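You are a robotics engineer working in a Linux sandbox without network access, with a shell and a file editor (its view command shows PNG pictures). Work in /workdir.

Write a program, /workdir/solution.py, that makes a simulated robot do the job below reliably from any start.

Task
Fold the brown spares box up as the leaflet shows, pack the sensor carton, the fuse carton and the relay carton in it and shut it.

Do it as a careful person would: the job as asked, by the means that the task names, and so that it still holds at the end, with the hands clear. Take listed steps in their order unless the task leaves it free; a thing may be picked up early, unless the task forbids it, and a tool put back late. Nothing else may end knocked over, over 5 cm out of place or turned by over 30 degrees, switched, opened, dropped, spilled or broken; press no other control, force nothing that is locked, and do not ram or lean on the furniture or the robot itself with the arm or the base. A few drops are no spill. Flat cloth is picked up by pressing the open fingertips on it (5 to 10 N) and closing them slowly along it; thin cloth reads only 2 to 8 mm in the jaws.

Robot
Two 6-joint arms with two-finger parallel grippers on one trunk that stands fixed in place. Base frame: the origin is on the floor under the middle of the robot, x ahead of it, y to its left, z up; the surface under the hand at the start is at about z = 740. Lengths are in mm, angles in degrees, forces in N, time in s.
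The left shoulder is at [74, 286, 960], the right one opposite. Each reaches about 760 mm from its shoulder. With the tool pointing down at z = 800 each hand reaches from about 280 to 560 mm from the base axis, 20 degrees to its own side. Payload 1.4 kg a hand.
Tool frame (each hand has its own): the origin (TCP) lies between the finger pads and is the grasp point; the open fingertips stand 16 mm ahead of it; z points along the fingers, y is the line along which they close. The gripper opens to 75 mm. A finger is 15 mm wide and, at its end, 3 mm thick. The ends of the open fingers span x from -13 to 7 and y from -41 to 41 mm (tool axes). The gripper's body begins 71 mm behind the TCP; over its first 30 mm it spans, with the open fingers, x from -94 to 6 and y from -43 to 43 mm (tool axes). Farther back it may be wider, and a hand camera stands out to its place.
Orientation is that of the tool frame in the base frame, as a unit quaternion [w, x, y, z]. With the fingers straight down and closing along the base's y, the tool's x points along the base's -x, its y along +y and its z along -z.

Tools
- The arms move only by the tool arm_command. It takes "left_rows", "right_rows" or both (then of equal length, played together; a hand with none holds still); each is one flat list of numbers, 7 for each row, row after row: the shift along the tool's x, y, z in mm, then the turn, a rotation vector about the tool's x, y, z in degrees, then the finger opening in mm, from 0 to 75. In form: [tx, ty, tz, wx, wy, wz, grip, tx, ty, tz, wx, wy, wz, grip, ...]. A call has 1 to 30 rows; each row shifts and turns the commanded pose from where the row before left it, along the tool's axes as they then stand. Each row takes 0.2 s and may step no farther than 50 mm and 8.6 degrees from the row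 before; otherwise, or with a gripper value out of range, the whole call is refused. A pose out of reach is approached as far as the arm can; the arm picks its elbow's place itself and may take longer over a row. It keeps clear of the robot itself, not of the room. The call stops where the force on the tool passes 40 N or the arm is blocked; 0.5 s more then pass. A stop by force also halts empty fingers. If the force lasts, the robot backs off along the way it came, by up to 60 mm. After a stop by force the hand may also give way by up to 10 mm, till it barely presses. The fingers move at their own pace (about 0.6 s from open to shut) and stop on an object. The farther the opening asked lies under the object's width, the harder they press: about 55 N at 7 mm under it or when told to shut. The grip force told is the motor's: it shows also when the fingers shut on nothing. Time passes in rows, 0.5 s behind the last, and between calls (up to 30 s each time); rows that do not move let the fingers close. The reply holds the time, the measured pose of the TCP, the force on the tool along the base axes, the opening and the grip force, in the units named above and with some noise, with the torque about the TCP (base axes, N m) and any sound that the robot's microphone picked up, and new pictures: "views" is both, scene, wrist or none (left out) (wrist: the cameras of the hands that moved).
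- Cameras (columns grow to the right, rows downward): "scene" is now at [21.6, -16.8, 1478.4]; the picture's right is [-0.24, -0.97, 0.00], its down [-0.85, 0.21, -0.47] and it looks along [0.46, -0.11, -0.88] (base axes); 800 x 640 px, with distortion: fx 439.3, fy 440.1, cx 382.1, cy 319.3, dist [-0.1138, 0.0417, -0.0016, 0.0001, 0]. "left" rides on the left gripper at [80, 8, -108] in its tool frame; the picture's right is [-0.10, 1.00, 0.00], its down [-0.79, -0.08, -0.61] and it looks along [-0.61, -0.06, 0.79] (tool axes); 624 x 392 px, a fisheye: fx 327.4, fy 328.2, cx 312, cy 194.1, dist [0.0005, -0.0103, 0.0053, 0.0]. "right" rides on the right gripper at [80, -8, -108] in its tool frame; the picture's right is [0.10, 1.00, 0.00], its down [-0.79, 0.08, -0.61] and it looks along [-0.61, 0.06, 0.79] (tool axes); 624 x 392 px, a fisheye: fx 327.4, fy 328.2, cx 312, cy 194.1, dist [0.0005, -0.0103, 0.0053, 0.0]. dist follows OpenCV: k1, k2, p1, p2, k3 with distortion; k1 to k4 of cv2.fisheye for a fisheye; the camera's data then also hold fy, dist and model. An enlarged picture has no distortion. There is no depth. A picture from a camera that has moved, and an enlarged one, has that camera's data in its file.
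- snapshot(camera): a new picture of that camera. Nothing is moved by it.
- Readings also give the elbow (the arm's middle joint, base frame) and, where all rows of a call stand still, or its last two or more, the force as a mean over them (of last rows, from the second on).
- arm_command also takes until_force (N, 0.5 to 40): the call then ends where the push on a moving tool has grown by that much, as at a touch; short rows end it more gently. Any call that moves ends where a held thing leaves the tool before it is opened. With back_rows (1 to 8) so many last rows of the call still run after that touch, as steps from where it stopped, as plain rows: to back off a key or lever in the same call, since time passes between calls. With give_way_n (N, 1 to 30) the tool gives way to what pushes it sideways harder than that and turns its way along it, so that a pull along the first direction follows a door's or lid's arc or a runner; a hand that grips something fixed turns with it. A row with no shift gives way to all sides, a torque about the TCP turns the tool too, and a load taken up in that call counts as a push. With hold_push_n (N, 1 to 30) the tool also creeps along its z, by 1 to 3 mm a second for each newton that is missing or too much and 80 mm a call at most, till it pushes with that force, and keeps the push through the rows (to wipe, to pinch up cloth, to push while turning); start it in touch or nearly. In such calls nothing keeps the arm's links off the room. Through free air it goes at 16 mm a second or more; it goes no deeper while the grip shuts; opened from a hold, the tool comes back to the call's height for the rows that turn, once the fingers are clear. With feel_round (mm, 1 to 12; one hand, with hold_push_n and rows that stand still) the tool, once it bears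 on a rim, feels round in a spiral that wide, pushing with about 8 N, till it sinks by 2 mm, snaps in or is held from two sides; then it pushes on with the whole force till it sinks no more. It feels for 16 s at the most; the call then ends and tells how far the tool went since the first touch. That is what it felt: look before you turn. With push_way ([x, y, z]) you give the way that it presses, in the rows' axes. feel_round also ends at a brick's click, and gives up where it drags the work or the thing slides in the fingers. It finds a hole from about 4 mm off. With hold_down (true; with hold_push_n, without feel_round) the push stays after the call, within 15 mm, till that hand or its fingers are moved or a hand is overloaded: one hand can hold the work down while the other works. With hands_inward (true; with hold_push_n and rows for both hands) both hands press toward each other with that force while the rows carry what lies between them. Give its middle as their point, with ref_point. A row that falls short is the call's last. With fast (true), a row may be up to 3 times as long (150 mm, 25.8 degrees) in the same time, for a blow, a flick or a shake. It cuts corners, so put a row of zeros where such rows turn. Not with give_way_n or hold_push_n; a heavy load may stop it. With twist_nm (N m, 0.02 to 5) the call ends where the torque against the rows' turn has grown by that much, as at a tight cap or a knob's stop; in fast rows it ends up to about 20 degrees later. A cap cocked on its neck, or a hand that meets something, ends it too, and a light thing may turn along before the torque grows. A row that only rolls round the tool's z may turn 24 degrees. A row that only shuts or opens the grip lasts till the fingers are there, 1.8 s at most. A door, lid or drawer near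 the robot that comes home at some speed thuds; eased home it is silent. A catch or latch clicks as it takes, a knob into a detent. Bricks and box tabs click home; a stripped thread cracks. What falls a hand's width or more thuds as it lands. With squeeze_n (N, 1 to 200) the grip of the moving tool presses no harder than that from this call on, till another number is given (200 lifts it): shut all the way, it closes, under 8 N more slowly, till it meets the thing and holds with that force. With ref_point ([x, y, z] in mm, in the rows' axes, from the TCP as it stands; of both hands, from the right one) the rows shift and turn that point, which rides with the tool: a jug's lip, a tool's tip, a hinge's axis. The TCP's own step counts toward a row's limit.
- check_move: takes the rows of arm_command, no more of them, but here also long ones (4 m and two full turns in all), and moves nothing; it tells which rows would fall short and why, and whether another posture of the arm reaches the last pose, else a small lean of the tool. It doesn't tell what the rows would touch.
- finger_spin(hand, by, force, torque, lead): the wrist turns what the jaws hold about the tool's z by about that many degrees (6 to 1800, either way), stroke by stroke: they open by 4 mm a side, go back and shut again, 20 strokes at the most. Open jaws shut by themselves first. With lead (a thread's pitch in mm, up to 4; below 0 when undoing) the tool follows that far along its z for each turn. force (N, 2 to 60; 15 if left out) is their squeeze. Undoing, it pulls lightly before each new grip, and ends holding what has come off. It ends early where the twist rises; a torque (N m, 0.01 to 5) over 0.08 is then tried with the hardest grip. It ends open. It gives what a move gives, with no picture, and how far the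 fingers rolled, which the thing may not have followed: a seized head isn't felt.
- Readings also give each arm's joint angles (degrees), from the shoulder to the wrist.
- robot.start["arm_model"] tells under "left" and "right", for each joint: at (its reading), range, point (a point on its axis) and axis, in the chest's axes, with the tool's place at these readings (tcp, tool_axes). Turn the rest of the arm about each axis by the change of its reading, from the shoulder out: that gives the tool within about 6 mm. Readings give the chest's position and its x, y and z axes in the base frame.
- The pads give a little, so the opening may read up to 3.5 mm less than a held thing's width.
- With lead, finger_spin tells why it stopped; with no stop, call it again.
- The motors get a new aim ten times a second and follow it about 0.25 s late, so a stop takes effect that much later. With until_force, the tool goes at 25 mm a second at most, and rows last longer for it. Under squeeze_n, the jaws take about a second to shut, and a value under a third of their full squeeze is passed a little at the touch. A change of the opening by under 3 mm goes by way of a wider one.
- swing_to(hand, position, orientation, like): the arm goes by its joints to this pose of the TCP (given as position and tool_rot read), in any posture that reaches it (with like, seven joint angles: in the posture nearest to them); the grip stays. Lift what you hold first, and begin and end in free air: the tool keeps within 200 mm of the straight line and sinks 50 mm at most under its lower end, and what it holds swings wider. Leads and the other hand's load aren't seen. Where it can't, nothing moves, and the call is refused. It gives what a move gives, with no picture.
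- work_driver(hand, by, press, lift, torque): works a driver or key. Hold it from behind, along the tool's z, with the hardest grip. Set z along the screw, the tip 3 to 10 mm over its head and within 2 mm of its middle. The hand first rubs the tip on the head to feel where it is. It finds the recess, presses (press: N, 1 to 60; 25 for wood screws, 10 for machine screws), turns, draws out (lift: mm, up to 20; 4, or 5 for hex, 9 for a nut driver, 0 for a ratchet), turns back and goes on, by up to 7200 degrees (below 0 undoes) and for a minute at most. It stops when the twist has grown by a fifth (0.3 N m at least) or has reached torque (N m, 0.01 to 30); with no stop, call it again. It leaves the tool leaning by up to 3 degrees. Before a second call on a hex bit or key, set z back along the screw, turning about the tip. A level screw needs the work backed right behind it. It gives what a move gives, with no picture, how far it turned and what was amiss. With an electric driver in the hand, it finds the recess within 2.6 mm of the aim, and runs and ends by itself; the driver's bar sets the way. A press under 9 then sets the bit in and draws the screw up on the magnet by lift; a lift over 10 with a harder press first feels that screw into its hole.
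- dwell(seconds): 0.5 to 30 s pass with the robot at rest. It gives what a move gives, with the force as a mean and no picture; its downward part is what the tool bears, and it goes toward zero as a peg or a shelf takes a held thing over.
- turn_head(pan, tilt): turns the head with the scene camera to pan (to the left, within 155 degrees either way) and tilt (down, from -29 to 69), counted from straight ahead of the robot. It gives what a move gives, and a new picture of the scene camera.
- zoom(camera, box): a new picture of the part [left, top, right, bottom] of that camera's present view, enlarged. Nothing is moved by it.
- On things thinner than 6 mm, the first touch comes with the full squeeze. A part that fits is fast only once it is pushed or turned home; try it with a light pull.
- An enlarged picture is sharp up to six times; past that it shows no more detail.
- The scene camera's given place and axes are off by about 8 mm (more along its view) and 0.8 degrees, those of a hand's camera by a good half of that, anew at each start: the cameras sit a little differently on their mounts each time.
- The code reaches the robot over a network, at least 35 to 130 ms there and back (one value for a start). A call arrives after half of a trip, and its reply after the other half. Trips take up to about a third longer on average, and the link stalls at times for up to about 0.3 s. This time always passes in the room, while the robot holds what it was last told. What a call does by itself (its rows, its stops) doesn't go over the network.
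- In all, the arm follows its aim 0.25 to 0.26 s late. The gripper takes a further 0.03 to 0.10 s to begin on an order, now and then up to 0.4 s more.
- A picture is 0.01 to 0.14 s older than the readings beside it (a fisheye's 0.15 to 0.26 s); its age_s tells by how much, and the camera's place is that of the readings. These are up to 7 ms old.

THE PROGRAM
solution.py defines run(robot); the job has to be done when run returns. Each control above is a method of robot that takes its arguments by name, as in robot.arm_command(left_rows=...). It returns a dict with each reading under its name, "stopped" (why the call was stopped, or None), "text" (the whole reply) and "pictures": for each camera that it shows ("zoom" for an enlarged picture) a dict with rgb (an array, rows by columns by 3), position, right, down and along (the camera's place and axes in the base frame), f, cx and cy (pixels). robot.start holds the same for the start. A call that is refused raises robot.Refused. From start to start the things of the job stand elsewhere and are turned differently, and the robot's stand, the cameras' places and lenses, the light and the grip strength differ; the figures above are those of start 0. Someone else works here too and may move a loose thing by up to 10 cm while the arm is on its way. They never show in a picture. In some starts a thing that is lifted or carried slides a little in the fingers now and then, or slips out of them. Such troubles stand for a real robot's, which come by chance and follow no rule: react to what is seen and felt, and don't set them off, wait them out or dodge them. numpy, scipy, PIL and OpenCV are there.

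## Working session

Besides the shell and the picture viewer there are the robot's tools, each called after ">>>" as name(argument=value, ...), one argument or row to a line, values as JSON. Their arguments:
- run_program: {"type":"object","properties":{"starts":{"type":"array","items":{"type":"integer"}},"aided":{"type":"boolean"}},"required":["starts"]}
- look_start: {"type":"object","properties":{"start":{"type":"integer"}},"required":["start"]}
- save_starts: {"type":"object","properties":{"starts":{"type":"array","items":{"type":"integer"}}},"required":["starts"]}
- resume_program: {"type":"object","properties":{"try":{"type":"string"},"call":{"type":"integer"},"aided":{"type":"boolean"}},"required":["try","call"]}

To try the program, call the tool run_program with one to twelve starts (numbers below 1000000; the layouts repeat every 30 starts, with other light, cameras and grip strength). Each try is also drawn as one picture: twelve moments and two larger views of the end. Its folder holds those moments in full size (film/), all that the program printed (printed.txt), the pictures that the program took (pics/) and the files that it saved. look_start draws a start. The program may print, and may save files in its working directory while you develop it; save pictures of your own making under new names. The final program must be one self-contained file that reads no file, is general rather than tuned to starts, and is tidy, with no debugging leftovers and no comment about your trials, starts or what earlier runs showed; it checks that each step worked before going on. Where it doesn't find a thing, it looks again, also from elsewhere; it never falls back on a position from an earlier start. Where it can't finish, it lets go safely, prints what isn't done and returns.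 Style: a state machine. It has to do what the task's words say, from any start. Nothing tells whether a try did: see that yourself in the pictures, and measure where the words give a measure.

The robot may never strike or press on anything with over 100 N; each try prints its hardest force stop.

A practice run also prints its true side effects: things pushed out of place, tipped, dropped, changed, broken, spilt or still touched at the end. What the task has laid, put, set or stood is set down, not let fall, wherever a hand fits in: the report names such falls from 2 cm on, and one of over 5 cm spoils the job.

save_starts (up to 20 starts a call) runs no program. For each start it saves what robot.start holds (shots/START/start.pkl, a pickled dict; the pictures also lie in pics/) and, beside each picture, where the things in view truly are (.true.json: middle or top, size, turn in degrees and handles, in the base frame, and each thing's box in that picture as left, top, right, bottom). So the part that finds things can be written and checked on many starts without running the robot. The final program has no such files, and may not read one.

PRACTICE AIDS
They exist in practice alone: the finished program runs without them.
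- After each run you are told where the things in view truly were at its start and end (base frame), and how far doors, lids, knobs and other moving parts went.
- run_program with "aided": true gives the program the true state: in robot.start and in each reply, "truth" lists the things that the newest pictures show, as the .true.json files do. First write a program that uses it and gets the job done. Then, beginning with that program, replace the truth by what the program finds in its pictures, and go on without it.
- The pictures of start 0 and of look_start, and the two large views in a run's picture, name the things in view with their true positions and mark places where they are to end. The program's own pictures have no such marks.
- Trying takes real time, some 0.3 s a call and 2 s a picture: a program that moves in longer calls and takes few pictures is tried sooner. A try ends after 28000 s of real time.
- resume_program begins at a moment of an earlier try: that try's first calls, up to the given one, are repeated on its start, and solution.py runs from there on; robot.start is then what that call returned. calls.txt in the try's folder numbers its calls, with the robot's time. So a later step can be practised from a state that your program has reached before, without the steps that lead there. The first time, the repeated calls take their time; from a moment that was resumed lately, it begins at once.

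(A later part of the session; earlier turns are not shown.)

```bash
cd /workdir && cat p6.py dev.py; cat lg.py l.sh mk.sh
```

```text
# -------------------------------------------------------- the state machine

class State(Enum):
    SURVEY = 'finding the blank and the cartons'
    CLEAR = 'making room for the work'
    PLACE = 'laying the blank in front of the robot'
    CALIBRATE = 'measuring the hands against the blank'
    CREASE_SIDES = 'creasing the sides'
    RAISE_SIDES = 'raising the sides'
    FOLD_EARS = 'folding the ears in'
    CREASE_FRONT = 'creasing the front wall'
    ROLL_FRONT = 'raising the front wall and rolling it over the ears'
    LOCK_FRONT = 'locking the tabs'
    CREASE_BACK = 'creasing the back wall'
    FOLD_WINGS = "folding the lid's wings"
    FOLD_FLAP = "folding the lid's flap"
    RAISE_BACK = 'raising the back wall and the lid'
    PACK = 'packing the cartons'
    SHUT = 'shutting the lid'
    DONE = 'done'


FLAP_SPOT, SHUTTING_SPOT = np.array([390, 110, -91]), np.array([390, -20, -90])
EDGE_GRIPS = ((70, 8, 15), (70, 8, 15), (0, 12, 17), (0, 12, 17), (70, 6, 17), (70, 10, 13))
FRONT_FREE = dict.fromkeys(('front', 'top', 'inner'), (0, 93))
LID_LOW = {'back': (0, 36)}
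LID_FREE = {'back': (0, 96), 'lid': (-6, 99)}


def side_hinges(side):
    return {('side', side): (0, 111), **{('ear', side, end): (-81, 120) for end in (BACK, FRONT)}}


class GiveUp(Exception):
    """A step has failed too often."""


class Job:
    """Each state's method returns the next state. It returns None after it has
    acted, so that the same state tests the result."""

    def __init__(self, robot):
        self.hands = Hands(robot)
        self.scene = Scene(robot, self.hands)
        self.state, self.tries = State.SURVEY, Counter()
        self.creased = set()
        self.lid_pressed = False
        self.pending = None

    @property
    def box(self):
        return self.scene.box

    def attempt(self, action, limit):
        """Count a try at an action; returns how many went before."""
        self.tries[action] += 1
        if self.tries[action] > limit:
            raise GiveUp
        return self.tries[action] - 1

    def expect(self, hinges=None, place=None, angles=None):
        """Note what the coming move should change, for the look that follows it."""
        box = self.box.changed(angles or {})
        box = box if place is None else box.moved(place)
        self.pending = hinges, (box if box != self.box else None)

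    def is_at(self, place, distance, angle):
        offset = self.box.place - place
        return np.hypot(*offset[:2]) < distance and abs(wrap(offset[2])) < angle

    def carry(self, move, goal):
        """Set the box elsewhere, with the hand that is not needed out of its way."""
        self.attempt(('carry', self.state), 5)
        self.expect({'back': (0, 96)}, goal)
        idle = RIGHT if move is carry_by_side else LEFT
        self.hands.player(ROBOT_FRAME, idle)([Way((300, 330, 200), pointing(90, 20, 180))])
        move(self.hands, self.box, goal)

    def survey(self):
        self.scene.survey(self.attempt('survey', 3))
        return State.CLEAR

    def clear(self):
        scene = self.scene
        if self.tries['clear']:
            scene.stand_back()
            view = scene.wide_view()
            scene.box = view.search_box(self.box)
            scene.find_cartons(CARTONS, view)
        names = [name for name, place in scene.cartons.items() if in_the_way(scene, carton_solid(name, place))]
        if not names:
            return State.PLACE
        self.attempt('clear', 12)
        name = min(names, key=lambda name: scene.cartons[name][0])
        move_carton(self.hands, scene, name, parking_place(scene, name), SOLID_HEIGHT)
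        return None

    def place(self):
        goal, slack = self.scene.folding_spot, 1 + self.tries['slide'] / 10
        if self.tries['slide'] and self.is_at(goal, 16 * slack, 5 * slack):
            return State.CALIBRATE
        self.attempt('slide', 10)
        self.expect()
        if not self.is_at(goal, 16, 5):
            self.expect(place=slide_blank(self.hands, self.scene, goal))
        return None

    def calibrate(self):
        before = self.box.place
        replies = view_blank(self.hands, self.box, self.attempt('calibrate', 4))
        self.scene.look()
        if not self.is_at(before, 4, 2):
            return State.PLACE
        return State.CREASE_SIDES if self.scene.calibrate(replies) == len(replies) else None

    def crease_sides(self):
        if len(self.creased) == 2:
            return State.RAISE_SIDES
        if not self.creased and not self.is_at(self.scene.folding_spot, 40, 14):
            return State.PLACE
        self.expect()
        if self.creased:
            self.attempt('crease from below', 4)
            side, = self.creased
            raised = crease_from_below(self.hands, self.scene, side)
        else:
            attempt = self.attempt('crease by edge', 10)
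            side = RIGHT if attempt % 2 else LEFT
            raised = crease_by_edge(self.hands, self.scene, side, *EDGE_GRIPS[attempt % len(EDGE_GRIPS)])
        if raised:
            self.creased.add(-side)
            self.box['side', -side] = 10
        else:
            self.creased.clear()
        return None

    def raise_sides(self):
        for side in SIDES:
            if self.box['side', side] < 78:
                self.attempt(('side', side), 4)
                self.expect(side_hinges(side), angles={
                    ('side', side): 90, ('ear', side, BACK): -35, ('ear', side, FRONT): -35})
                return raise_side(self.hands, self.box, side)
        return State.FOLD_EARS

    def fold_ears(self):
        for side in SIDES:
            ends = [end for end in (BACK, FRONT) if self.box['ear', side, end] < 68]
            if ends:
                self.expect(side_hinges(side), angles={('ear', side, end): 80 for end in ends})
                return fold_ears(self.hands, self.box, side, ends, self.attempt(('ears', side), 4))
        return State.CREASE_FRONT

    def crease_front(self):
        if self.box['front'] > 15:
            return State.ROLL_FRONT
        self.attempt('crease front', 3)
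        goal = self.scene.folding_spot
        self.expect({'front': (0, 45), **side_hinges(RIGHT), **side_hinges(LEFT)}, goal, {'front': 24})
        return crease_wall(self.hands, self.box, FRONT, 60, goal)

    def roll_front(self):
        if self.hands.clicks >= 2 or self.box['front'] > 80:
            return State.LOCK_FRONT
        if min(self.box['side', side] for side in SIDES) < 86 - self.tries['square']:
            self.expect({('side', side): (60, 111) for side in SIDES})
            return square_sides(self.hands, self.box, self.attempt('square', 6))
        if not self.is_at(self.scene.folding_spot + [12, 0, 0], 28, 12):
            return self.carry(carry_by_side, self.scene.folding_spot + [4, 0, 0])
        self.attempt('roll', 5)
        self.expect(FRONT_FREE, angles=ROLLED)
        self.hands.clicks = 0
        return roll_front(self.hands, self.box)

    def lock_front(self):
        if self.hands.clicks >= 2:
            self.box.update(ROLLED)
            return State.CREASE_BACK
        if self.box['front'] < 80:
            return State.ROLL_FRONT
        self.expect(FRONT_FREE, angles=ROLLED)
        return seat_tabs(self.hands, self.box, self.attempt('seat', 6))

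    def crease_back(self):
        spot = np.array([max(345, self.scene.front + 80), self.scene.folding_spot[1], 0])
        if self.box['x'] > spot[0] + 25:
            return self.carry(carry_by_side, spot)
        for side in SIDES:
            ear = ('ear', side, BACK)
            if self.box[ear] < 85 - self.tries[ear]:
                self.expect({ear: (0, 120), **LID_LOW})
                return fold_ears(self.hands, self.box, side, [BACK], self.attempt(ear, 4))
        if self.box['back'] > 8:
            return State.FOLD_WINGS
        goal = self.scene.wing_spot
        self.expect(LID_LOW, goal, {'back': 14})
        return crease_wall(self.hands, self.box, BACK, 38 + 4 * self.attempt('crease back', 4), goal)

    def fold_wings(self):
        for side in SIDES:
            wing = ('wing', side)
            if self.box[wing] > 86 - self.tries['overfold', side]:
                continue
            if not self.is_at(self.scene.wing_spot, 40, 12):
                return self.carry(carry_by_side, self.scene.wing_spot)
            self.expect({wing: (0, 129), **LID_LOW}, angles={wing: 80})
            play = self.hands.player(self.box.frame, side)
            if self.box[wing] > 36:
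                return overfold_tab(self.hands, play, 188, 24, 24, 4 + 4 * self.attempt(('overfold', side), 4))
            self.attempt(wing, 4)
            return bend_lid_tab(play, 188, 10, 24, 1.0)
        return State.FOLD_FLAP

    def fold_flap(self):
        if not self.is_at(FLAP_SPOT, 35, 10):
            return self.carry(carry_by_side, FLAP_SPOT)
        angle = self.box['flap']
        if angle > 56 or self.tries['overfold flap'] == 3:
            return State.RAISE_BACK
        self.expect({'flap': (0, 111), **LID_LOW}, angles={'flap': 55})
        play = self.hands.player(sideways(self.box, LID_HINGE + LID_LENGTH - LID_HALF_WIDTH))
        if angle > 36:
            return overfold_tab(self.hands, play, -15, 5, 45 - 3 * self.attempt('overfold flap', 3), 3)
        return bend_lid_tab(play, -15, 62, 5, 1.3 + 0.1 * self.attempt('flap', 4))

    def raise_back(self):
        if self.box['back'] + self.box['lid'] > 40:
            return State.PACK
        self.attempt('raise lid', 3)
        self.expect(LID_FREE, angles={'back': 46, 'lid': 10})
        return raise_lid(self.hands, self.box)

    def pack(self):
        names = [name for name in SLOTS if not self.scene.is_packed(name)]
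        if not names:
            return State.SHUT
        goal = np.array([385, self.scene.folding_spot[1], 0])
        if not self.is_at(goal, 45, 15):
            return self.carry(carry_by_side if len(names) == len(SLOTS) else carry_by_front, goal)
        name = names[0]
        self.attempt(('pack', name), 6)
        self.expect()
        self.scene.find_cartons([name])
        slot = apply(self.box.frame, (SLOTS[name], 0, 0))
        return move_carton(self.hands, self.scene, name, (*slot[:2], self.box['yaw']), WALL_TOP + 14)

    def shut(self):
        angle = self.box['back'] + self.box['lid']
        if self.lid_pressed and angle > 174:
            return State.DONE
        self.lid_pressed = False
        if not self.is_at(SHUTTING_SPOT, *((100, 25) if angle > 163 else (35, 10))):
            return self.carry(carry_by_front, SHUTTING_SPOT)
        if angle > 163:
            self.attempt('press lid', 5)
            self.expect(LID_FREE, angles={'back': 87, 'lid': 93})
            self.lid_pressed = press_lid_home(self.hands, self.box)
            return self.hands.wait(4)
        attempt = self.attempt('shut', 6)
        self.expect({**LID_FREE, 'flap': (10, 90)}, angles={'back': 87, 'lid': 86, 'flap': 88})
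        lower_lid(self.hands, self.box)
        self.box.update(back=55, lid=45)
        if self.box['flap'] < 52 and attempt % 2:
            return pinch_flap(self.hands, self.box)
        return tuck_flap(self.hands, self.box, attempt)

    def step(self):
        """Look at what the last move has done, then let the present state act."""
        try:
            if self.pending:
                self.scene.look(*self.pending)
                self.pending = None
            self.state = getattr(self, self.state.name.lower())() or self.state
        except Trouble as trouble:
            print(f'Trouble while {self.state.value}: {trouble}')
            self.recover()
            self.attempt(('trouble', self.state), 6)

    def recover(self):
        for _ in range(3):
            try:
                return self.hands.let_go()
            except Trouble as trouble:
                print(f'Trouble while letting go: {trouble}')
        raise GiveUp

    def run(self):
        try:
            while self.state is not State.DONE:
                self.step()
            print('The box is folded, packed and shut.')
        except GiveUp:
            states = list(State)
            print('Not done:', '; '.join(state.value for state in states[states.index(self.state):-1]))


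def run(robot):
    Job(robot).run()


# ---- development harness (not part of the final program)
import pickle as _pk, os as _os, json as _js, traceback as _tb
np.set_printoptions(precision=1,suppress=True,linewidth=200)
_KEYS={'FW':'front','WT':'top','IW':'inner','BW':'back','L':'lid','LF':'flap'}
for _n,_s in(('R',1),('L',-1)): _KEYS.update({_n+'S':('side',_s),_n+'FE':('ear',_s,-1),_n+'BE':('ear',_s,1),_n+'LW':('wing',_s)})
_CFG=_js.load(open('/workdir/cfg.json'))
def _log(*a): print(*a,file=open('log.txt','a'))
class _Spy:
    def __init__(s,r): s.r=r; s.start=r.start; s.Refused=r.Refused; s.n=0; s.ang={}; s.said={}; s.place=None; s.t=r.start.get('t',0); s.cart={}; s.job=None; s.see(r.start)
    def see(s,r):
        for t in r.get('truth') or []:
            n=t['name'].replace('brown spares box','').strip()
            if n=='': s.place=np.array([*t['centre'][:2],wrap(t['yaw']+90)]); s.tilt=t['tilt']
            elif 'now' in t: s.ang[''.join(w[0] for w in n.split()).upper()]=t['now']
            elif 'carton' in n: s.cart[n[0]]=[int(x) for x in(*t['centre'],wrap(t['yaw']+90,180),t['tilt'])]
    def news(s):
        o=[f'{k}={v:.0f}' for k,v in s.ang.items() if abs(v-s.said.get(k,0))>1.9]+[f'{k}{v}' for k,v in s.cart.items() if v!=s.said.get(k)]
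        s.said.update({k:v for k,v in s.ang.items() if abs(v-s.said.get(k,0))>1.9}); s.said.update(s.cart)
        if s.place is not None and str((s.place,s.tilt))!=s.said.get('p'): s.said['p']=str((s.place,s.tilt)); o.append(f'box{s.place.astype(int)} tilt{s.tilt}')
        return ' '.join(o)
    def __getattr__(s,name):
        def call(**k):
            if name=='arm_command' and s.job and s.job.state.name in _CFG.get('watch',{}) and 'views' not in k: k['views']=_CFG['watch'][s.job.state.name]
            s.n+=1; r=getattr(s.r,name)(**k); s.t=r.get('t',s.t); s.see(r); o=''
            if name=='arm_command' and s.job:
                B=np.linalg.inv(s.job.box.frame)
                for a in s.job.hands.arms.values():
                    if a.name+'_rows' in k:
                        p=a.true_pose(r)[:3,3]; o+=f" {a.name[0]}{apply(B,p).round().astype(int)} e{(B[:3,:3]@(p-a.way.tip)).round().astype(int)} F{(B[:3,:3]@r[a.name+'_force']).round().astype(int)} g{r[a.name+'_grip_width']:.0f}/{r[a.name+'_gripper_force']:.0f}"
                o+=''.join(' !'+l[:200] for l in r['text'].split('\n') if l and not l.startswith(('t:','left_','right_','chest','head','stops so','left joints','right joints')))
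            _log(f'  .{s.n} {name[:4]} t{s.t:.0f}',' '.join(o.split()),s.news()); return r
        return call
def run(robot):
    spy=_Spy(robot)
    if robot.start.get('t',1)>0:
        spy.n,start,d=_pk.load(open(_CFG['resume'],'rb')); spy.start=start; job=Job(spy)
        job.state=State[d['state']]; job.tries=Counter({(k[0],State[k[1][6:]]) if isinstance(k,tuple) and str(k[1]).startswith('State.') else k:v for k,v in d['tries'].items()})
        vars(job).update(d['job']); job.pending=d['pending'] and (d['pending'][0],d['pending'][1] and Box(d['pending'][1]))
        vars(job.hands).update(d['hands']); vars(job.scene).update(d['scene']); job.scene.box=Box(d['box'])
        for k,v in d['views'].items(): setattr(job.scene,k,View(*v))
        for k,a in job.hands.arms.items(): vars(a).update(d['arms'][k]); a.way=Way(*a.way)
        exec(_CFG.get('patch',''))
    else: job=Job(spy)
    spy.job=job; step=job.step; measure=job.scene.measure; attempt=job.attempt; cal=job.scene.calibrate; recover=job.recover
    def _measure(guesses,hinges):
        ok=measure(guesses,hinges); b=job.box
        _log(' look',ok,f'{job.scene.view.agreement(b):.2f}',b.place.round(),'' if spy.place is None else (b.place-spy.place).round(),*[f'{k}={b[v]:.0f}/{spy.ang.get(k,-1):.0f}' for k,v in _KEYS.items() if v in (hinges or {})])
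        _pk.dump(([dict(g) for g in guesses],hinges,job.scene.view.camera,dict(b),spy.ang,spy.place),open(f'look_{spy.n:03d}.pkl','wb')); return ok
    def _attempt(a,l): _log('==',job.state.name,a,job.tries[a],f't{spy.t:.0f} ck{spy.ck}'); return attempt(a,l)
    def _cal(r):
        m=cal(r); _log(' cal',m,*[(a.joint_error,a.base_error) for a in job.hands.arms.values()]); return m
    def _recover(): _log('!! TROUBLE',_tb.format_exc().strip().split('\n')[-1][:250]); return recover()
    def _step():
        sc=job.scene; spy.ck=spy.n
        if sc.overview and _CFG.get('ck',1):
            d=dict(state=job.state.name,tries={(k[0],str(k[1])) if isinstance(k,tuple) and isinstance(k[1],State) else k:v for k,v in job.tries.items()},
              job={k:v for k,v in vars(job).items() if k not in('hands','scene','state','tries','pending') and not callable(v)},pending=job.pending and (job.pending[0],job.pending[1] and dict(job.pending[1])),
              hands={k:({a:b for a,b in v.items() if a!='pictures'} if k=='reply' else v) for k,v in vars(job.hands).items() if k not in('robot','arms')},box=dict(sc.box),
              scene={k:v for k,v in vars(sc).items() if k not in('robot','hands','box','overview','view') and not callable(v)},views={k:({**getattr(sc,k).lens,'rgb':np.uint8(getattr(sc,k).lens['rgb'])},getattr(sc,k).camera) for k in('overview','view')},
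              arms={k:{**vars(a),'way':tuple(a.way)} for k,a in job.hands.arms.items()})
            st={**spy.start,'pictures':{k:v for k,v in spy.start['pictures'].items() if k!='scene'}}
            if not _os.path.exists(f'ck_{spy.n}.pkl'): _pk.dump((spy.n,st,d),open(f'ck_{spy.n}.pkl','wb'))
        if job.state.name in _CFG.get('stop',[]) or spy.t>_CFG.get('tmax',1e9): raise GiveUp
        step()
    job.step=_step; job.scene.measure=_measure; job.attempt=_attempt; job.scene.calibrate=_cal; job.recover=_recover
    job.run()
    print(job.state.name,f't{spy.t:.0f}',{str(k).replace("'",''):v for k,v in job.tries.items() if v>1})
import sys,re
# lg.py run_start            -> outline ; lg.py run_start from to -> calls
r,s=sys.argv[1].split('_'); L=open(f'runs/{int(r):03d}_start{s}/log.txt').read().split('\n')
def short(l): return re.sub(r"<State\.(\w+):[^>]*>",r'\1',l).replace('arm_ ','').replace("'",'').replace('<run_path>.Trouble: ','').replace('[ ','[').replace('  ',' ').replace('. ',' ').replace('.]',']').replace(' tilt0','').replace('out of reach, approached as far as the arm can','OOR').replace('the force on the tool passed its limit at','').replace('(the readings are from after the stop); the commanded pose is now the measured one','')[:230]
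if len(sys.argv)==2:
    for l in L:
        if l.startswith('=='): print('\n'+short(l).split(' ',2)[2],end=' ')
        elif l.startswith(' look'): print('|',short(l)[6:].replace('True ',''),end=' ')
        elif l.startswith('!!'): print(short(l)[:90],end=' ')
else:
    a,b=map(int,sys.argv[2:4]); n=0
    for l in L:
        m=re.match(r'  \.(\d+)',l); n=int(m[1]) if m else n
        if a<=n<=b and not re.match(r'  \.\d+ (zoom|snap) t\d+\s*$',l): print(short(l))
#!/bin/sh
cd /workdir; python lg.py "$@" | sed -E 's/ [sfr]\[[0-9]+, [^]]*\]//g'
#!/bin/sh
# ./mk.sh -> final solution.py ; ./mk.sh dev -> with harness
cd /workdir; python - "$1" <<'PY'
import sys
s='\n\n\n'.join(open(f'p{i}.py').read().strip('\n') for i in range(1,7))+'\n'
open('final.py','w').write(s)
open('solution.py','w').write(s+(open('dev.py').read() if sys.argv[1]=='dev' else ''))
PY
```

```bash
cd /workdir && python lg.py 93_61; echo; echo ----; python lg.py 93_66 | tail -12; echo; echo ---; python lg.py 93_79; ls runs/093_start61 | head -30
```

```text
survey 0 t0 ck0 
clear 0 t4 ck2 
clear 1 t24 ck8 
clear 2 t47 ck16 !! TROUBLE stopped in row 4 (right hand): the held thing left the tool; the commanded pose 
(trouble, CLEAR) 0 t63 ck16 
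clear 3 t66 ck24 
slide 0 t92 ck34 | 0.97 [388 -2 -18] [6 0 -0] 
slide 1 t106 ck37 | 0.97 [384  0 -18] [8 0 -1] 
slide 2 t115 ck42 | 0.97 [382  2 -18] [7 0 -1] 
slide 3 t124 ck47 | 0.97 [377  0 -18] [7 -0 -0] 
slide 4 t133 ck52 | 0.97 [377  2 -18] [7 -0 -0] 
slide 5 t142 ck57 | 0.97 [376  1 -18] [7 0 -0] 
slide 6 t150 ck62 | 0.97 [377  3 -17] [7 -1 0] 
slide 7 t159 ck67 | 0.97 [378  0 -17] [6 0 -1] 
slide 8 t168 ck72 | 0.97 [380  4 -16] [8 -0 -0] 
slide 9 t177 ck77 | 0.97 [379 -3 -16] [7 -1 0] 
slide 10 t185 ck82 
----
(pack, sensor) 0 t589 ck187 | 0.96 [379 -64 -2] [6 6 1] 
(carry, PACK) 1 t616 ck197 | 0.98 [392 -10 -0] [4 6 1] BW=42/41 
(pack, sensor) 1 t628 ck202 !! TROUBLE the fingers missed the sensor carton 
(trouble, PACK) 0 t640 ck202 | 0.97 [394 -14  0] [6 6 1] 
(pack, sensor) 2 t641 ck209 | 0.90 [397 -90  2] [6 10 -0] 
(carry, PACK) 2 t661 ck218 | 0.98 [388 -9  0] [5 6 2] BW=39/39 
(pack, sensor) 3 t672 ck223 | 0.98 [386 -75  1] [6 6 1] 
(carry, PACK) 3 t697 ck232 | 0.98 [390 -9  0] [4 6 1] BW=38/39 
(pack, sensor) 4 t708 ck237 | 0.98 [388 -74  1] [6 6 1] 
(carry, PACK) 4 t732 ck246 | 0.98 [392 -6  0] [6 6 1] BW=38/38 
(pack, sensor) 5 t743 ck251 | 0.98 [390 -72  0] [6 6 0] 
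(carry, PACK) 5 t767 ck260 
---

survey 0 t0 ck0 
clear 0 t4 ck2 
clear 1 t28 ck8 
clear 2 t48 ck14 
slide 0 t72 ck24 | 0.97 [417 -9 14] [3 -0 1] 
slide 1 t86 ck27 | 0.97 [416 -2  6] [2 -0 1] 
calibrate 0 t95 ck34 | 0.97 [417 -2  6] [3 -0 1] 
crease by edge 0 t103 ck38 | 0.97 [423 -3  6] [10 -0 1] 
crease from below 0 t129 ck43 | 0.97 [423 -4  6] [9 -0 0] 
(side, 1) 0 t145 ck51 | 0.97 [423 -4  6] [10 -0 0] RS=92/92 RFE=-40/-39 RBE=-39/-39 
(side, -1) 0 t173 ck57 | 0.97 [422 -4  6] [9 -0 0] LS=92/93 LFE=-42/-41 LBE=-40/-41 
(ears, 1) 0 t202 ck67 | 0.97 [422 -5  6] [9 -1 0] RS=82/81 RFE=88/87 RBE=83/85 
(ears, -1) 0 t242 ck75 | 0.98 [421 -4  6] [9 0 1] LS=82/82 LFE=87/86 LBE=85/86 
crease front 0 t282 ck87 | 0.98 [412 -4  2] [10 -0 1] FW=30/29 RS=89/90 RFE=86/86 RBE=83/84 LS=82/82 LFE=86/85 LBE=85/86 
square 0 t307 ck94 | 0.98 [412 -6  2] [9 -0 0] RS=92/91 LS=91/91 
roll 0 t318 ck95 | 0.98 [410 -10  2] [10 -1 0] FW=88/89 WT=36/88 IW=0/91 
(carry, CREASE_BACK) 0 t355 ck108 | 0.98 [366  4  0] [10 -1 0] BW=-0/-0 
(ear, 1, 1) 0 t366 ck111 | 0.98 [366  4  0] [10 -1 0] BW=-0/0 RBE=94/93 
(ear, -1, 1) 0 t385 ck117 | 0.98 [366  4  0] [10 -0 0] BW=-0/0 LBE=94/93 
crease back 0 t403 ck123 | 0.98 [334 -6  0] [11 -2 0] BW=14/15 
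(wing, 1) 0 t425 ck132 | 0.98 [330 -8  0] [10 -0 0] BW=14/14 RLW=45/45 
(overfold, 1) 0 t448 ck138 | 0.98 [330 -10  1] [10 -2 1] BW=14/14 RLW=98/100 
(wing, -1) 0 t469 ck145 | 0.98 [326 -8 -1] [10 -2 0] BW=13/14 LLW=44/45 
(overfold, -1) 0 t492 ck153 | 0.98 [326 -8 -1] [10 -2 0] BW=13/14 LLW=98/100 
(carry, FOLD_FLAP) 0 t512 ck162 | 0.98 [394 108 -90] [8 -1 0] BW=13/14 
flap 0 t528 ck165 | 0.98 [394 106 -90] [8 -0 0] BW=13/14 LF=49/50 
overfold flap 0 t553 ck173 | 0.98 [393 107 -90] [9 0 1] BW=14/14 LF=61/62 
raise lid 0 t571 ck182 | 0.99 [393 106 -90] [9 -1 1] BW=44/45 L=6/4 
(carry, PACK) 0 t594 ck189 | 0.98 [386  5 -2] [10 -1 0] BW=44/44 
(pack, sensor) 0 t610 ck192 !! TROUBLE the sensor carton is not under the hand 
(trouble, PACK) 0 t617 ck192 | 0.98 [386  5 -2] [10 -1 0] 
(pack, sensor) 1 t620 ck197 !! TROUBLE the sensor carton is not under the hand 
(trouble, PACK) 1 t626 ck197 | 0.98 [386  5 -2] [10 -1 0] 
(pack, sensor) 2 t628 ck202 !! TROUBLE the sensor carton is not under the hand 
(trouble, PACK) 2 t634 ck202 | 0.98 [386  5 -2] [10 -1 0] 
(pack, sensor) 3 t636 ck207 !! TROUBLE the sensor carton is not under the hand 
(trouble, PACK) 3 t643 ck207 | 0.98 [386  5 -2] [10 -1 0] 
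(pack, sensor) 4 t645 ck212 !! TROUBLE the sensor carton is not under the hand 
(trouble, PACK) 4 t651 ck212 | 0.98 [386  5 -2] [10 -1 0] 
(pack, sensor) 5 t654 ck217 !! TROUBLE the sensor carton is not under the hand 
(trouble, PACK) 5 t659 ck217 | 0.98 [386  5 -2] [10 -1 0] 
(pack, sensor) 6 t662 ck222 calls.txt
ck_16.pkl
ck_2.pkl
ck_24.pkl
ck_32.pkl
ck_34.pkl
ck_37.pkl
ck_42.pkl
ck_47.pkl
ck_52.pkl
ck_57.pkl
ck_62.pkl
ck_67.pkl
ck_72.pkl
ck_77.pkl
ck_8.pkl
ck_82.pkl
film
film.png
log.txt
look_039.pkl
look_044.pkl
look_049.pkl
look_054.pkl
look_059.pkl
look_064.pkl
look_069.pkl
look_074.pkl
look_079.pkl
look_084.pkl
```

```bash
cd /workdir && python lg.py 93_61 15 58; echo ----; python lg.py 93_66 183 222
```

```text
 .15 t43 r[272 335 -2] e[1 3 0] F[0 0 2] g39/33 f[334, -373, 754, 1, 0]
 .16 t45 r[271 336 88] e[-1 5 -2] F[0 1 -2] g50/0 f[334, -373, 750, 1, 0]
 .17 t47 r[357 279 200] e[-3 -1 0] F[-3 -1 1] g75/0 l[138 -370 198] e[3 2 -2] F[-3 1 2] g73/0 
== CLEAR clear 2 t47 ck16
 .19 t52 r[175 270 65] e[1 -1 0] F[2 0 2] g75/0 
 .20 t54 r[163 275 41] e[-3 -1 1] F[-1 -2 3] g75/0 
 .21 t59 r[162 280 0] e[-2 1 1] F[0 1 2] g41/34 r[414, -277, 753, 81, 0]
 .22 t60 r[156 282 42] e[-8 3 2] F[1 0 -1] g42/0 r[420, -277, 788, 81, 4]
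 .23 t61 r[157 283 42] e[3 -73 44] F[-2 0 -1] g35/0 !stopped in row 4 (right hand): the held thing left the tool; the commanded pose is now the measured one r[422, -305, 753, -85, 0]
!! TROUBLE stopped in row 4 (right hand): the held thing left the tool; the commanded pose is now the measured one
 .24 t63 r[161 290 111] e[-1 1 1] F[-1 -1 -2] g56/0 l[138 -370 222] e[0 0 2] F[-3 0 2] g73/0 
== CLEAR (trouble, CLEAR) 0 t63 ck16
 .25 t66 r[362 287 203] e[2 7 3] F[-4 1 0] g75/0 l[133 -373 199] e[-2 -1 -1] F[0 1 3] g73/0 
== CLEAR clear 3 t66 ck24
 .27 t73 r[172 303 68] e[2 -2 3] F[0 1 2] g75/0 
 .28 t75 r[155 305 42] e[2 -3 2] F[0 0 2] g75/0 
 .29 t80 r[158 307 0] e[1 -2 1] F[0 -1 3] g41/34 r[425, -304, 753, -83, 0]
 .30 t81 r[154 310 42] e[-3 1 2] F[-1 0 -1] g41/33 r[430, -305, 793, -83, 1]
 .31 t87 r[165 354 1] e[2 1 3] F[0 -1 5] g41/33 r[440, -356, 754, 2, 1]
 .32 t89 r[158 356 91] e[-5 3 1] F[0 0 -1] g52/0 r[440, -356, 753, 3, 0]
 .33 t92 r[360 288 205] e[0 8 5] F[-3 0 1] g75/0 l[134 -375 198] e[-2 -2 -2] F[0 0 3] g73/0 
== PLACE slide 0 t92 ck34
 .35 t99 r[108 61 -6] e[19 -1 -9] F[-1 0 8] g0/43 l[-87 -61 7] e[3 4 4] F[-2 0 13] g0/43 
 .36 t103 r[51 120 -5] e[4 5 -8] F[6 1 2] g0/43 l[129 -87 4] e[-4 6 1] F[-5 1 3] g0/43 box[383 -3 -16]
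 .37 t104 r[62 108 64] e[3 -5 1] F[-1 0 -2] g0/43 l[121 -89 65] e[0 9 2] F[1 0 -2] g0/44 box[381 -2 -17]
 .38 t106 r[180 203 110] e[4 2 0] F[-5 1 0] g0/43 l[35 -197 109] e[-5 -1 -1] F[5 -1 0] g0/43 
 look True 0.97 [388 -2 -18] [6 0 -0]
== PLACE slide 1 t106 ck37
 .40 t110 r[120 14 -6] e[12 -17 -9] F[-2 1 5] g0/43 l[-107 -3 5] e[2 -1 2] F[-1 -1 11] g0/43 
 .41 t112 r[79 92 -2] e[-2 0 -5] F[3 -5 1] g0/43 l[-107 -9 4] e[3 18 1] F[-1 6 6] g0/43 box[380  0 -16]
 .42 t113 r[83 77 63] e[-3 -5 0] F[1 1 -3] g0/43 l[-111 -10 63] e[1 6 0] F[1 -1 -2] g0/43 box[376  0 -17]
 .43 t115 r[202 59 110] e[4 -4 0] F[0 0 -4] g0/43 l[-204 -59 110] e[-2 4 0] F[2 -6 -1] g0/43 
 look True 0.97 [384  0 -18] [8 0 -1]
== PLACE slide 2 t115 ck42
 .45 t119 r[122 14 -6] e[14 -18 -9] F[1 1 4] g0/43 l[-106 -4 5] e[3 -2 2] F[0 1 12] g0/43 
 .46 t120 r[82 98 -3] e[1 1 -6] F[2 -4 1] g0/43 l[-106 -8 4] e[1 14 1] F[-2 5 9] g0/43 box[377  1 -17]
 .47 t122 r[86 82 66] e[0 -5 3] F[1 -1 -3] g0/43 l[-109 -5 63] e[2 7 0] F[1 -2 -1] g0/43 box[375  2 -17]
 .48 t124 r[205 67 111] e[6 -1 1] F[0 -1 -3] g0/43 l[-205 -54 110] e[-4 6 0] F[2 -5 0] g0/42 
 look True 0.97 [382  2 -18] [7 0 -1]
== PLACE slide 3 t124 ck47
 .50 t127 r[121 15 -6] e[12 -17 -9] F[0 1 6] g0/43 l[-108 -2 4] e[1 0 1] F[-1 1 12] g0/43 
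 .51 t129 r[84 101 -3] e[1 2 -6] F[3 -3 1] g0/43 l[-103 -8 5] e[0 10 2] F[-4 -1 10] g0/43 box[373  0 -16]
 .52 t131 r[86 86 63] e[-2 -3 0] F[1 1 -2] g0/43 l[-106 -3 67] e[3 6 4] F[1 0 -2] g0/44 box[370  1 -17]
 .53 t133 r[206 67 109] e[6 -3 -1] F[0 -1 -3] g0/43 l[-203 -55 111] e[-3 3 1] F[3 -4 1] g0/43 
 look True 0.97 [377  0 -18] [7 -0 -0]
== PLACE slide 4 t133 ck52
 .55 t136 r[123 14 -6] e[15 -17 -9] F[0 1 6] g0/43 l[-108 -3 4] e[0 -1 1] F[-1 0 13] g0/43 
 .56 t138 r[81 103 -4] e[0 0 -7] F[3 -4 1] g0/43 l[-109 -3 4] e[0 1 1] F[-3 -4 10] g0/44 box[372  2 -16]
 .57 t140 r[84 88 66] e[-2 -5 3] F[1 0 -2] g0/43 l[-113 -1 63] e[-1 4 0] F[0 -1 -2] g0/44 box[370  2 -17]
 .58 t142 r[202 73 110] e[5 -1 0] F[-1 -1 -2] g0/44 l[-208 -52 108] e[-5 0 -2] F[3 -5 -1] g0/43 
----
 .183 t573 r[13 319 206] e[-1 0 -2] F[1 -1 -2] g0/44 l[21 -144 205] e[-1 0 -3] F[2 1 -2] g0/44 
 look True 0.98 [392 103 -91] [2 6 1] BW=44/45 L=6/5
== PACK (carry, PACK) 0 t573 ck184
 .185 t576 r[57 403 199] e[0 -1 -1] F[-4 1 1] g0/44 
 .186 t582 l[-102 -13 18] e[-1 2 0] F[-1 -1 3] g2/58 box[391 98 -92] tilt1
 .187 t587 l[17 5 86] e[-5 4 -2] F[1 -1 -3] g30/0 box[375  1 -3]
 .188 t589 r[22 276 197] e[-1 -1 -2] F[5 1 -1] g0/45 l[28 -70 195] e[0 0 -5] F[3 0 -3] g30/0 
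 look True 0.98 [380  6 -2] [4 6 1] BW=45/44
== PACK (pack, sensor) 0 t589 ck187
 .191 t596 l[-472 102 70] e[-3 1 5] F[0 0 1] g75/0 
 .192 t598 l[-478 99 46] e[-2 2 6] F[1 1 2] g75/0 
 .193 t602 l[-477 100 4] e[-2 2 5] F[1 0 3] g44/45 s[501, 467, 752, -84, 0]
 .194 t603 l[-476 100 39] e[-1 3 -1] F[-1 0 -3] g44/45 s[501, 467, 786, -84, 0]
 .195 t610 l[-58 -2 38] e[-1 -2 40] F[-3 -2 25] g44/35 BW=42 s[380, 60, 779, -3, 2] box[372 -64 -3]
 .196 t611 l[-57 -2 38] e[0 -2 40] F[-3 -2 24] g44/35 
 .197 t614 l[-53 3 89] e[4 3 -1] F[-1 0 -2] g55/0 s[380, 60, 752, -4, 0] box[373 -70 -3]
 .198 t616 r[175 -12 198] e[-1 3 -3] F[0 5 1] g0/44 l[-176 -21 196] e[-2 4 -4] F[0 -1 -3] g55/0 
 look True 0.96 [379 -64 -2] [6 6 1]
== PACK (carry, PACK) 1 t616 ck197
 .200 t619 r[238 -42 197] e[1 0 -3] F[0 1 -2] g0/45 
 .201 t623 l[-104 -21 24] e[-2 -6 6] F[2 2 9] g2/58 s[383, 63, 753, 0, 2] box[376 -65 -3]
 .202 t626 l[-159 -10 87] e[7 4 -1] F[-1 -1 -2] g30/0 RBE=87 s[393, 122, 752, -2, 0] box[387 -15 -1]
 .203 t628 r[111 -10 197] e[2 1 -3] F[1 -6 -2] g0/45 l[-239 -18 194] e[-2 3 -6] F[-1 -2 -3] g30/0 
 look True 0.98 [392 -10 -0] [4 6 1] BW=42/41
== PACK (pack, sensor) 1 t628 ck202
 .206 t632 l[-137 3 65] e[1 -2 0] F[0 2 2] g75/0 
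 .207 t633 l[-137 0 39] e[-1 -2 -1] F[1 3 4] g75/0 
 .208 t637 l[-120 0 35] e[16 -2 36] F[-2 -2 23] g40/0 BW=40 box[387 -16 -1]
!! TROUBLE the fingers missed the sensor carton
 .209 t640 r[181 -24 218] e[0 1 -2] F[-1 2 2] g20/0 l[-132 -2 109] e[4 3 -1] F[-1 -1 -1] g59/0 box[389 -21 -1]
== PACK (trouble, PACK) 0 t640 ck202
 .210 t641 r[173 -17 193] e[0 2 -1] F[1 1 2] g20/0 l[-175 -17 189] e[-2 4 -5] F[0 -3 -2] g59/0 
 look True 0.97 [394 -14  0] [6 6 1]
== PACK (pack, sensor) 2 t641 ck209
 .213 t644 l[-142 3 64] e[1 0 -1] F[0 0 3] g75/0 
 .214 t646 l[-141 -1 39] e[1 -1 -1] F[0 0 2] g75/0 
 .215 t651 l[-140 -2 0] e[1 -2 1] F[0 -1 5] g44/45 s[393, 121, 752, -2, 0] box[390 -29  1]
 .216 t652 l[-137 3 39] e[3 3 -1] F[-1 0 -2] g45/0 s[397, 119, 790, -2, 1]
 .217 t655 l[-56 -3 20] e[1 -3 22] F[-1 0 14] g44/35 s[391, 38, 752, -1, 1] box[390 -92  1]
 .218 t659 l[-54 2 85] e[3 2 -5] F[-1 -1 -2] g55/0 s[391, 38, 752, -1, 0] box[391 -100  2]
 .219 t661 r[174 -21 192] e[0 0 -2] F[-1 -5 -2] g20/0 l[-176 -14 190] e[-3 5 -4] F[0 0 -3] g55/0 
 look True 0.90 [397 -90  2] [6 10 -0]
== PACK (carry, PACK) 2 t661 ck218
 .221 t664 r[210 -73 199] e[1 0 -1] F[1 4 2] g0/44 
 .222 t667 l[-102 -19 25] e[0 -4 7] F[0 0 7] g2/58 s[393, 34, 753, 1, 3] box[390 -92  0] tilt1
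```

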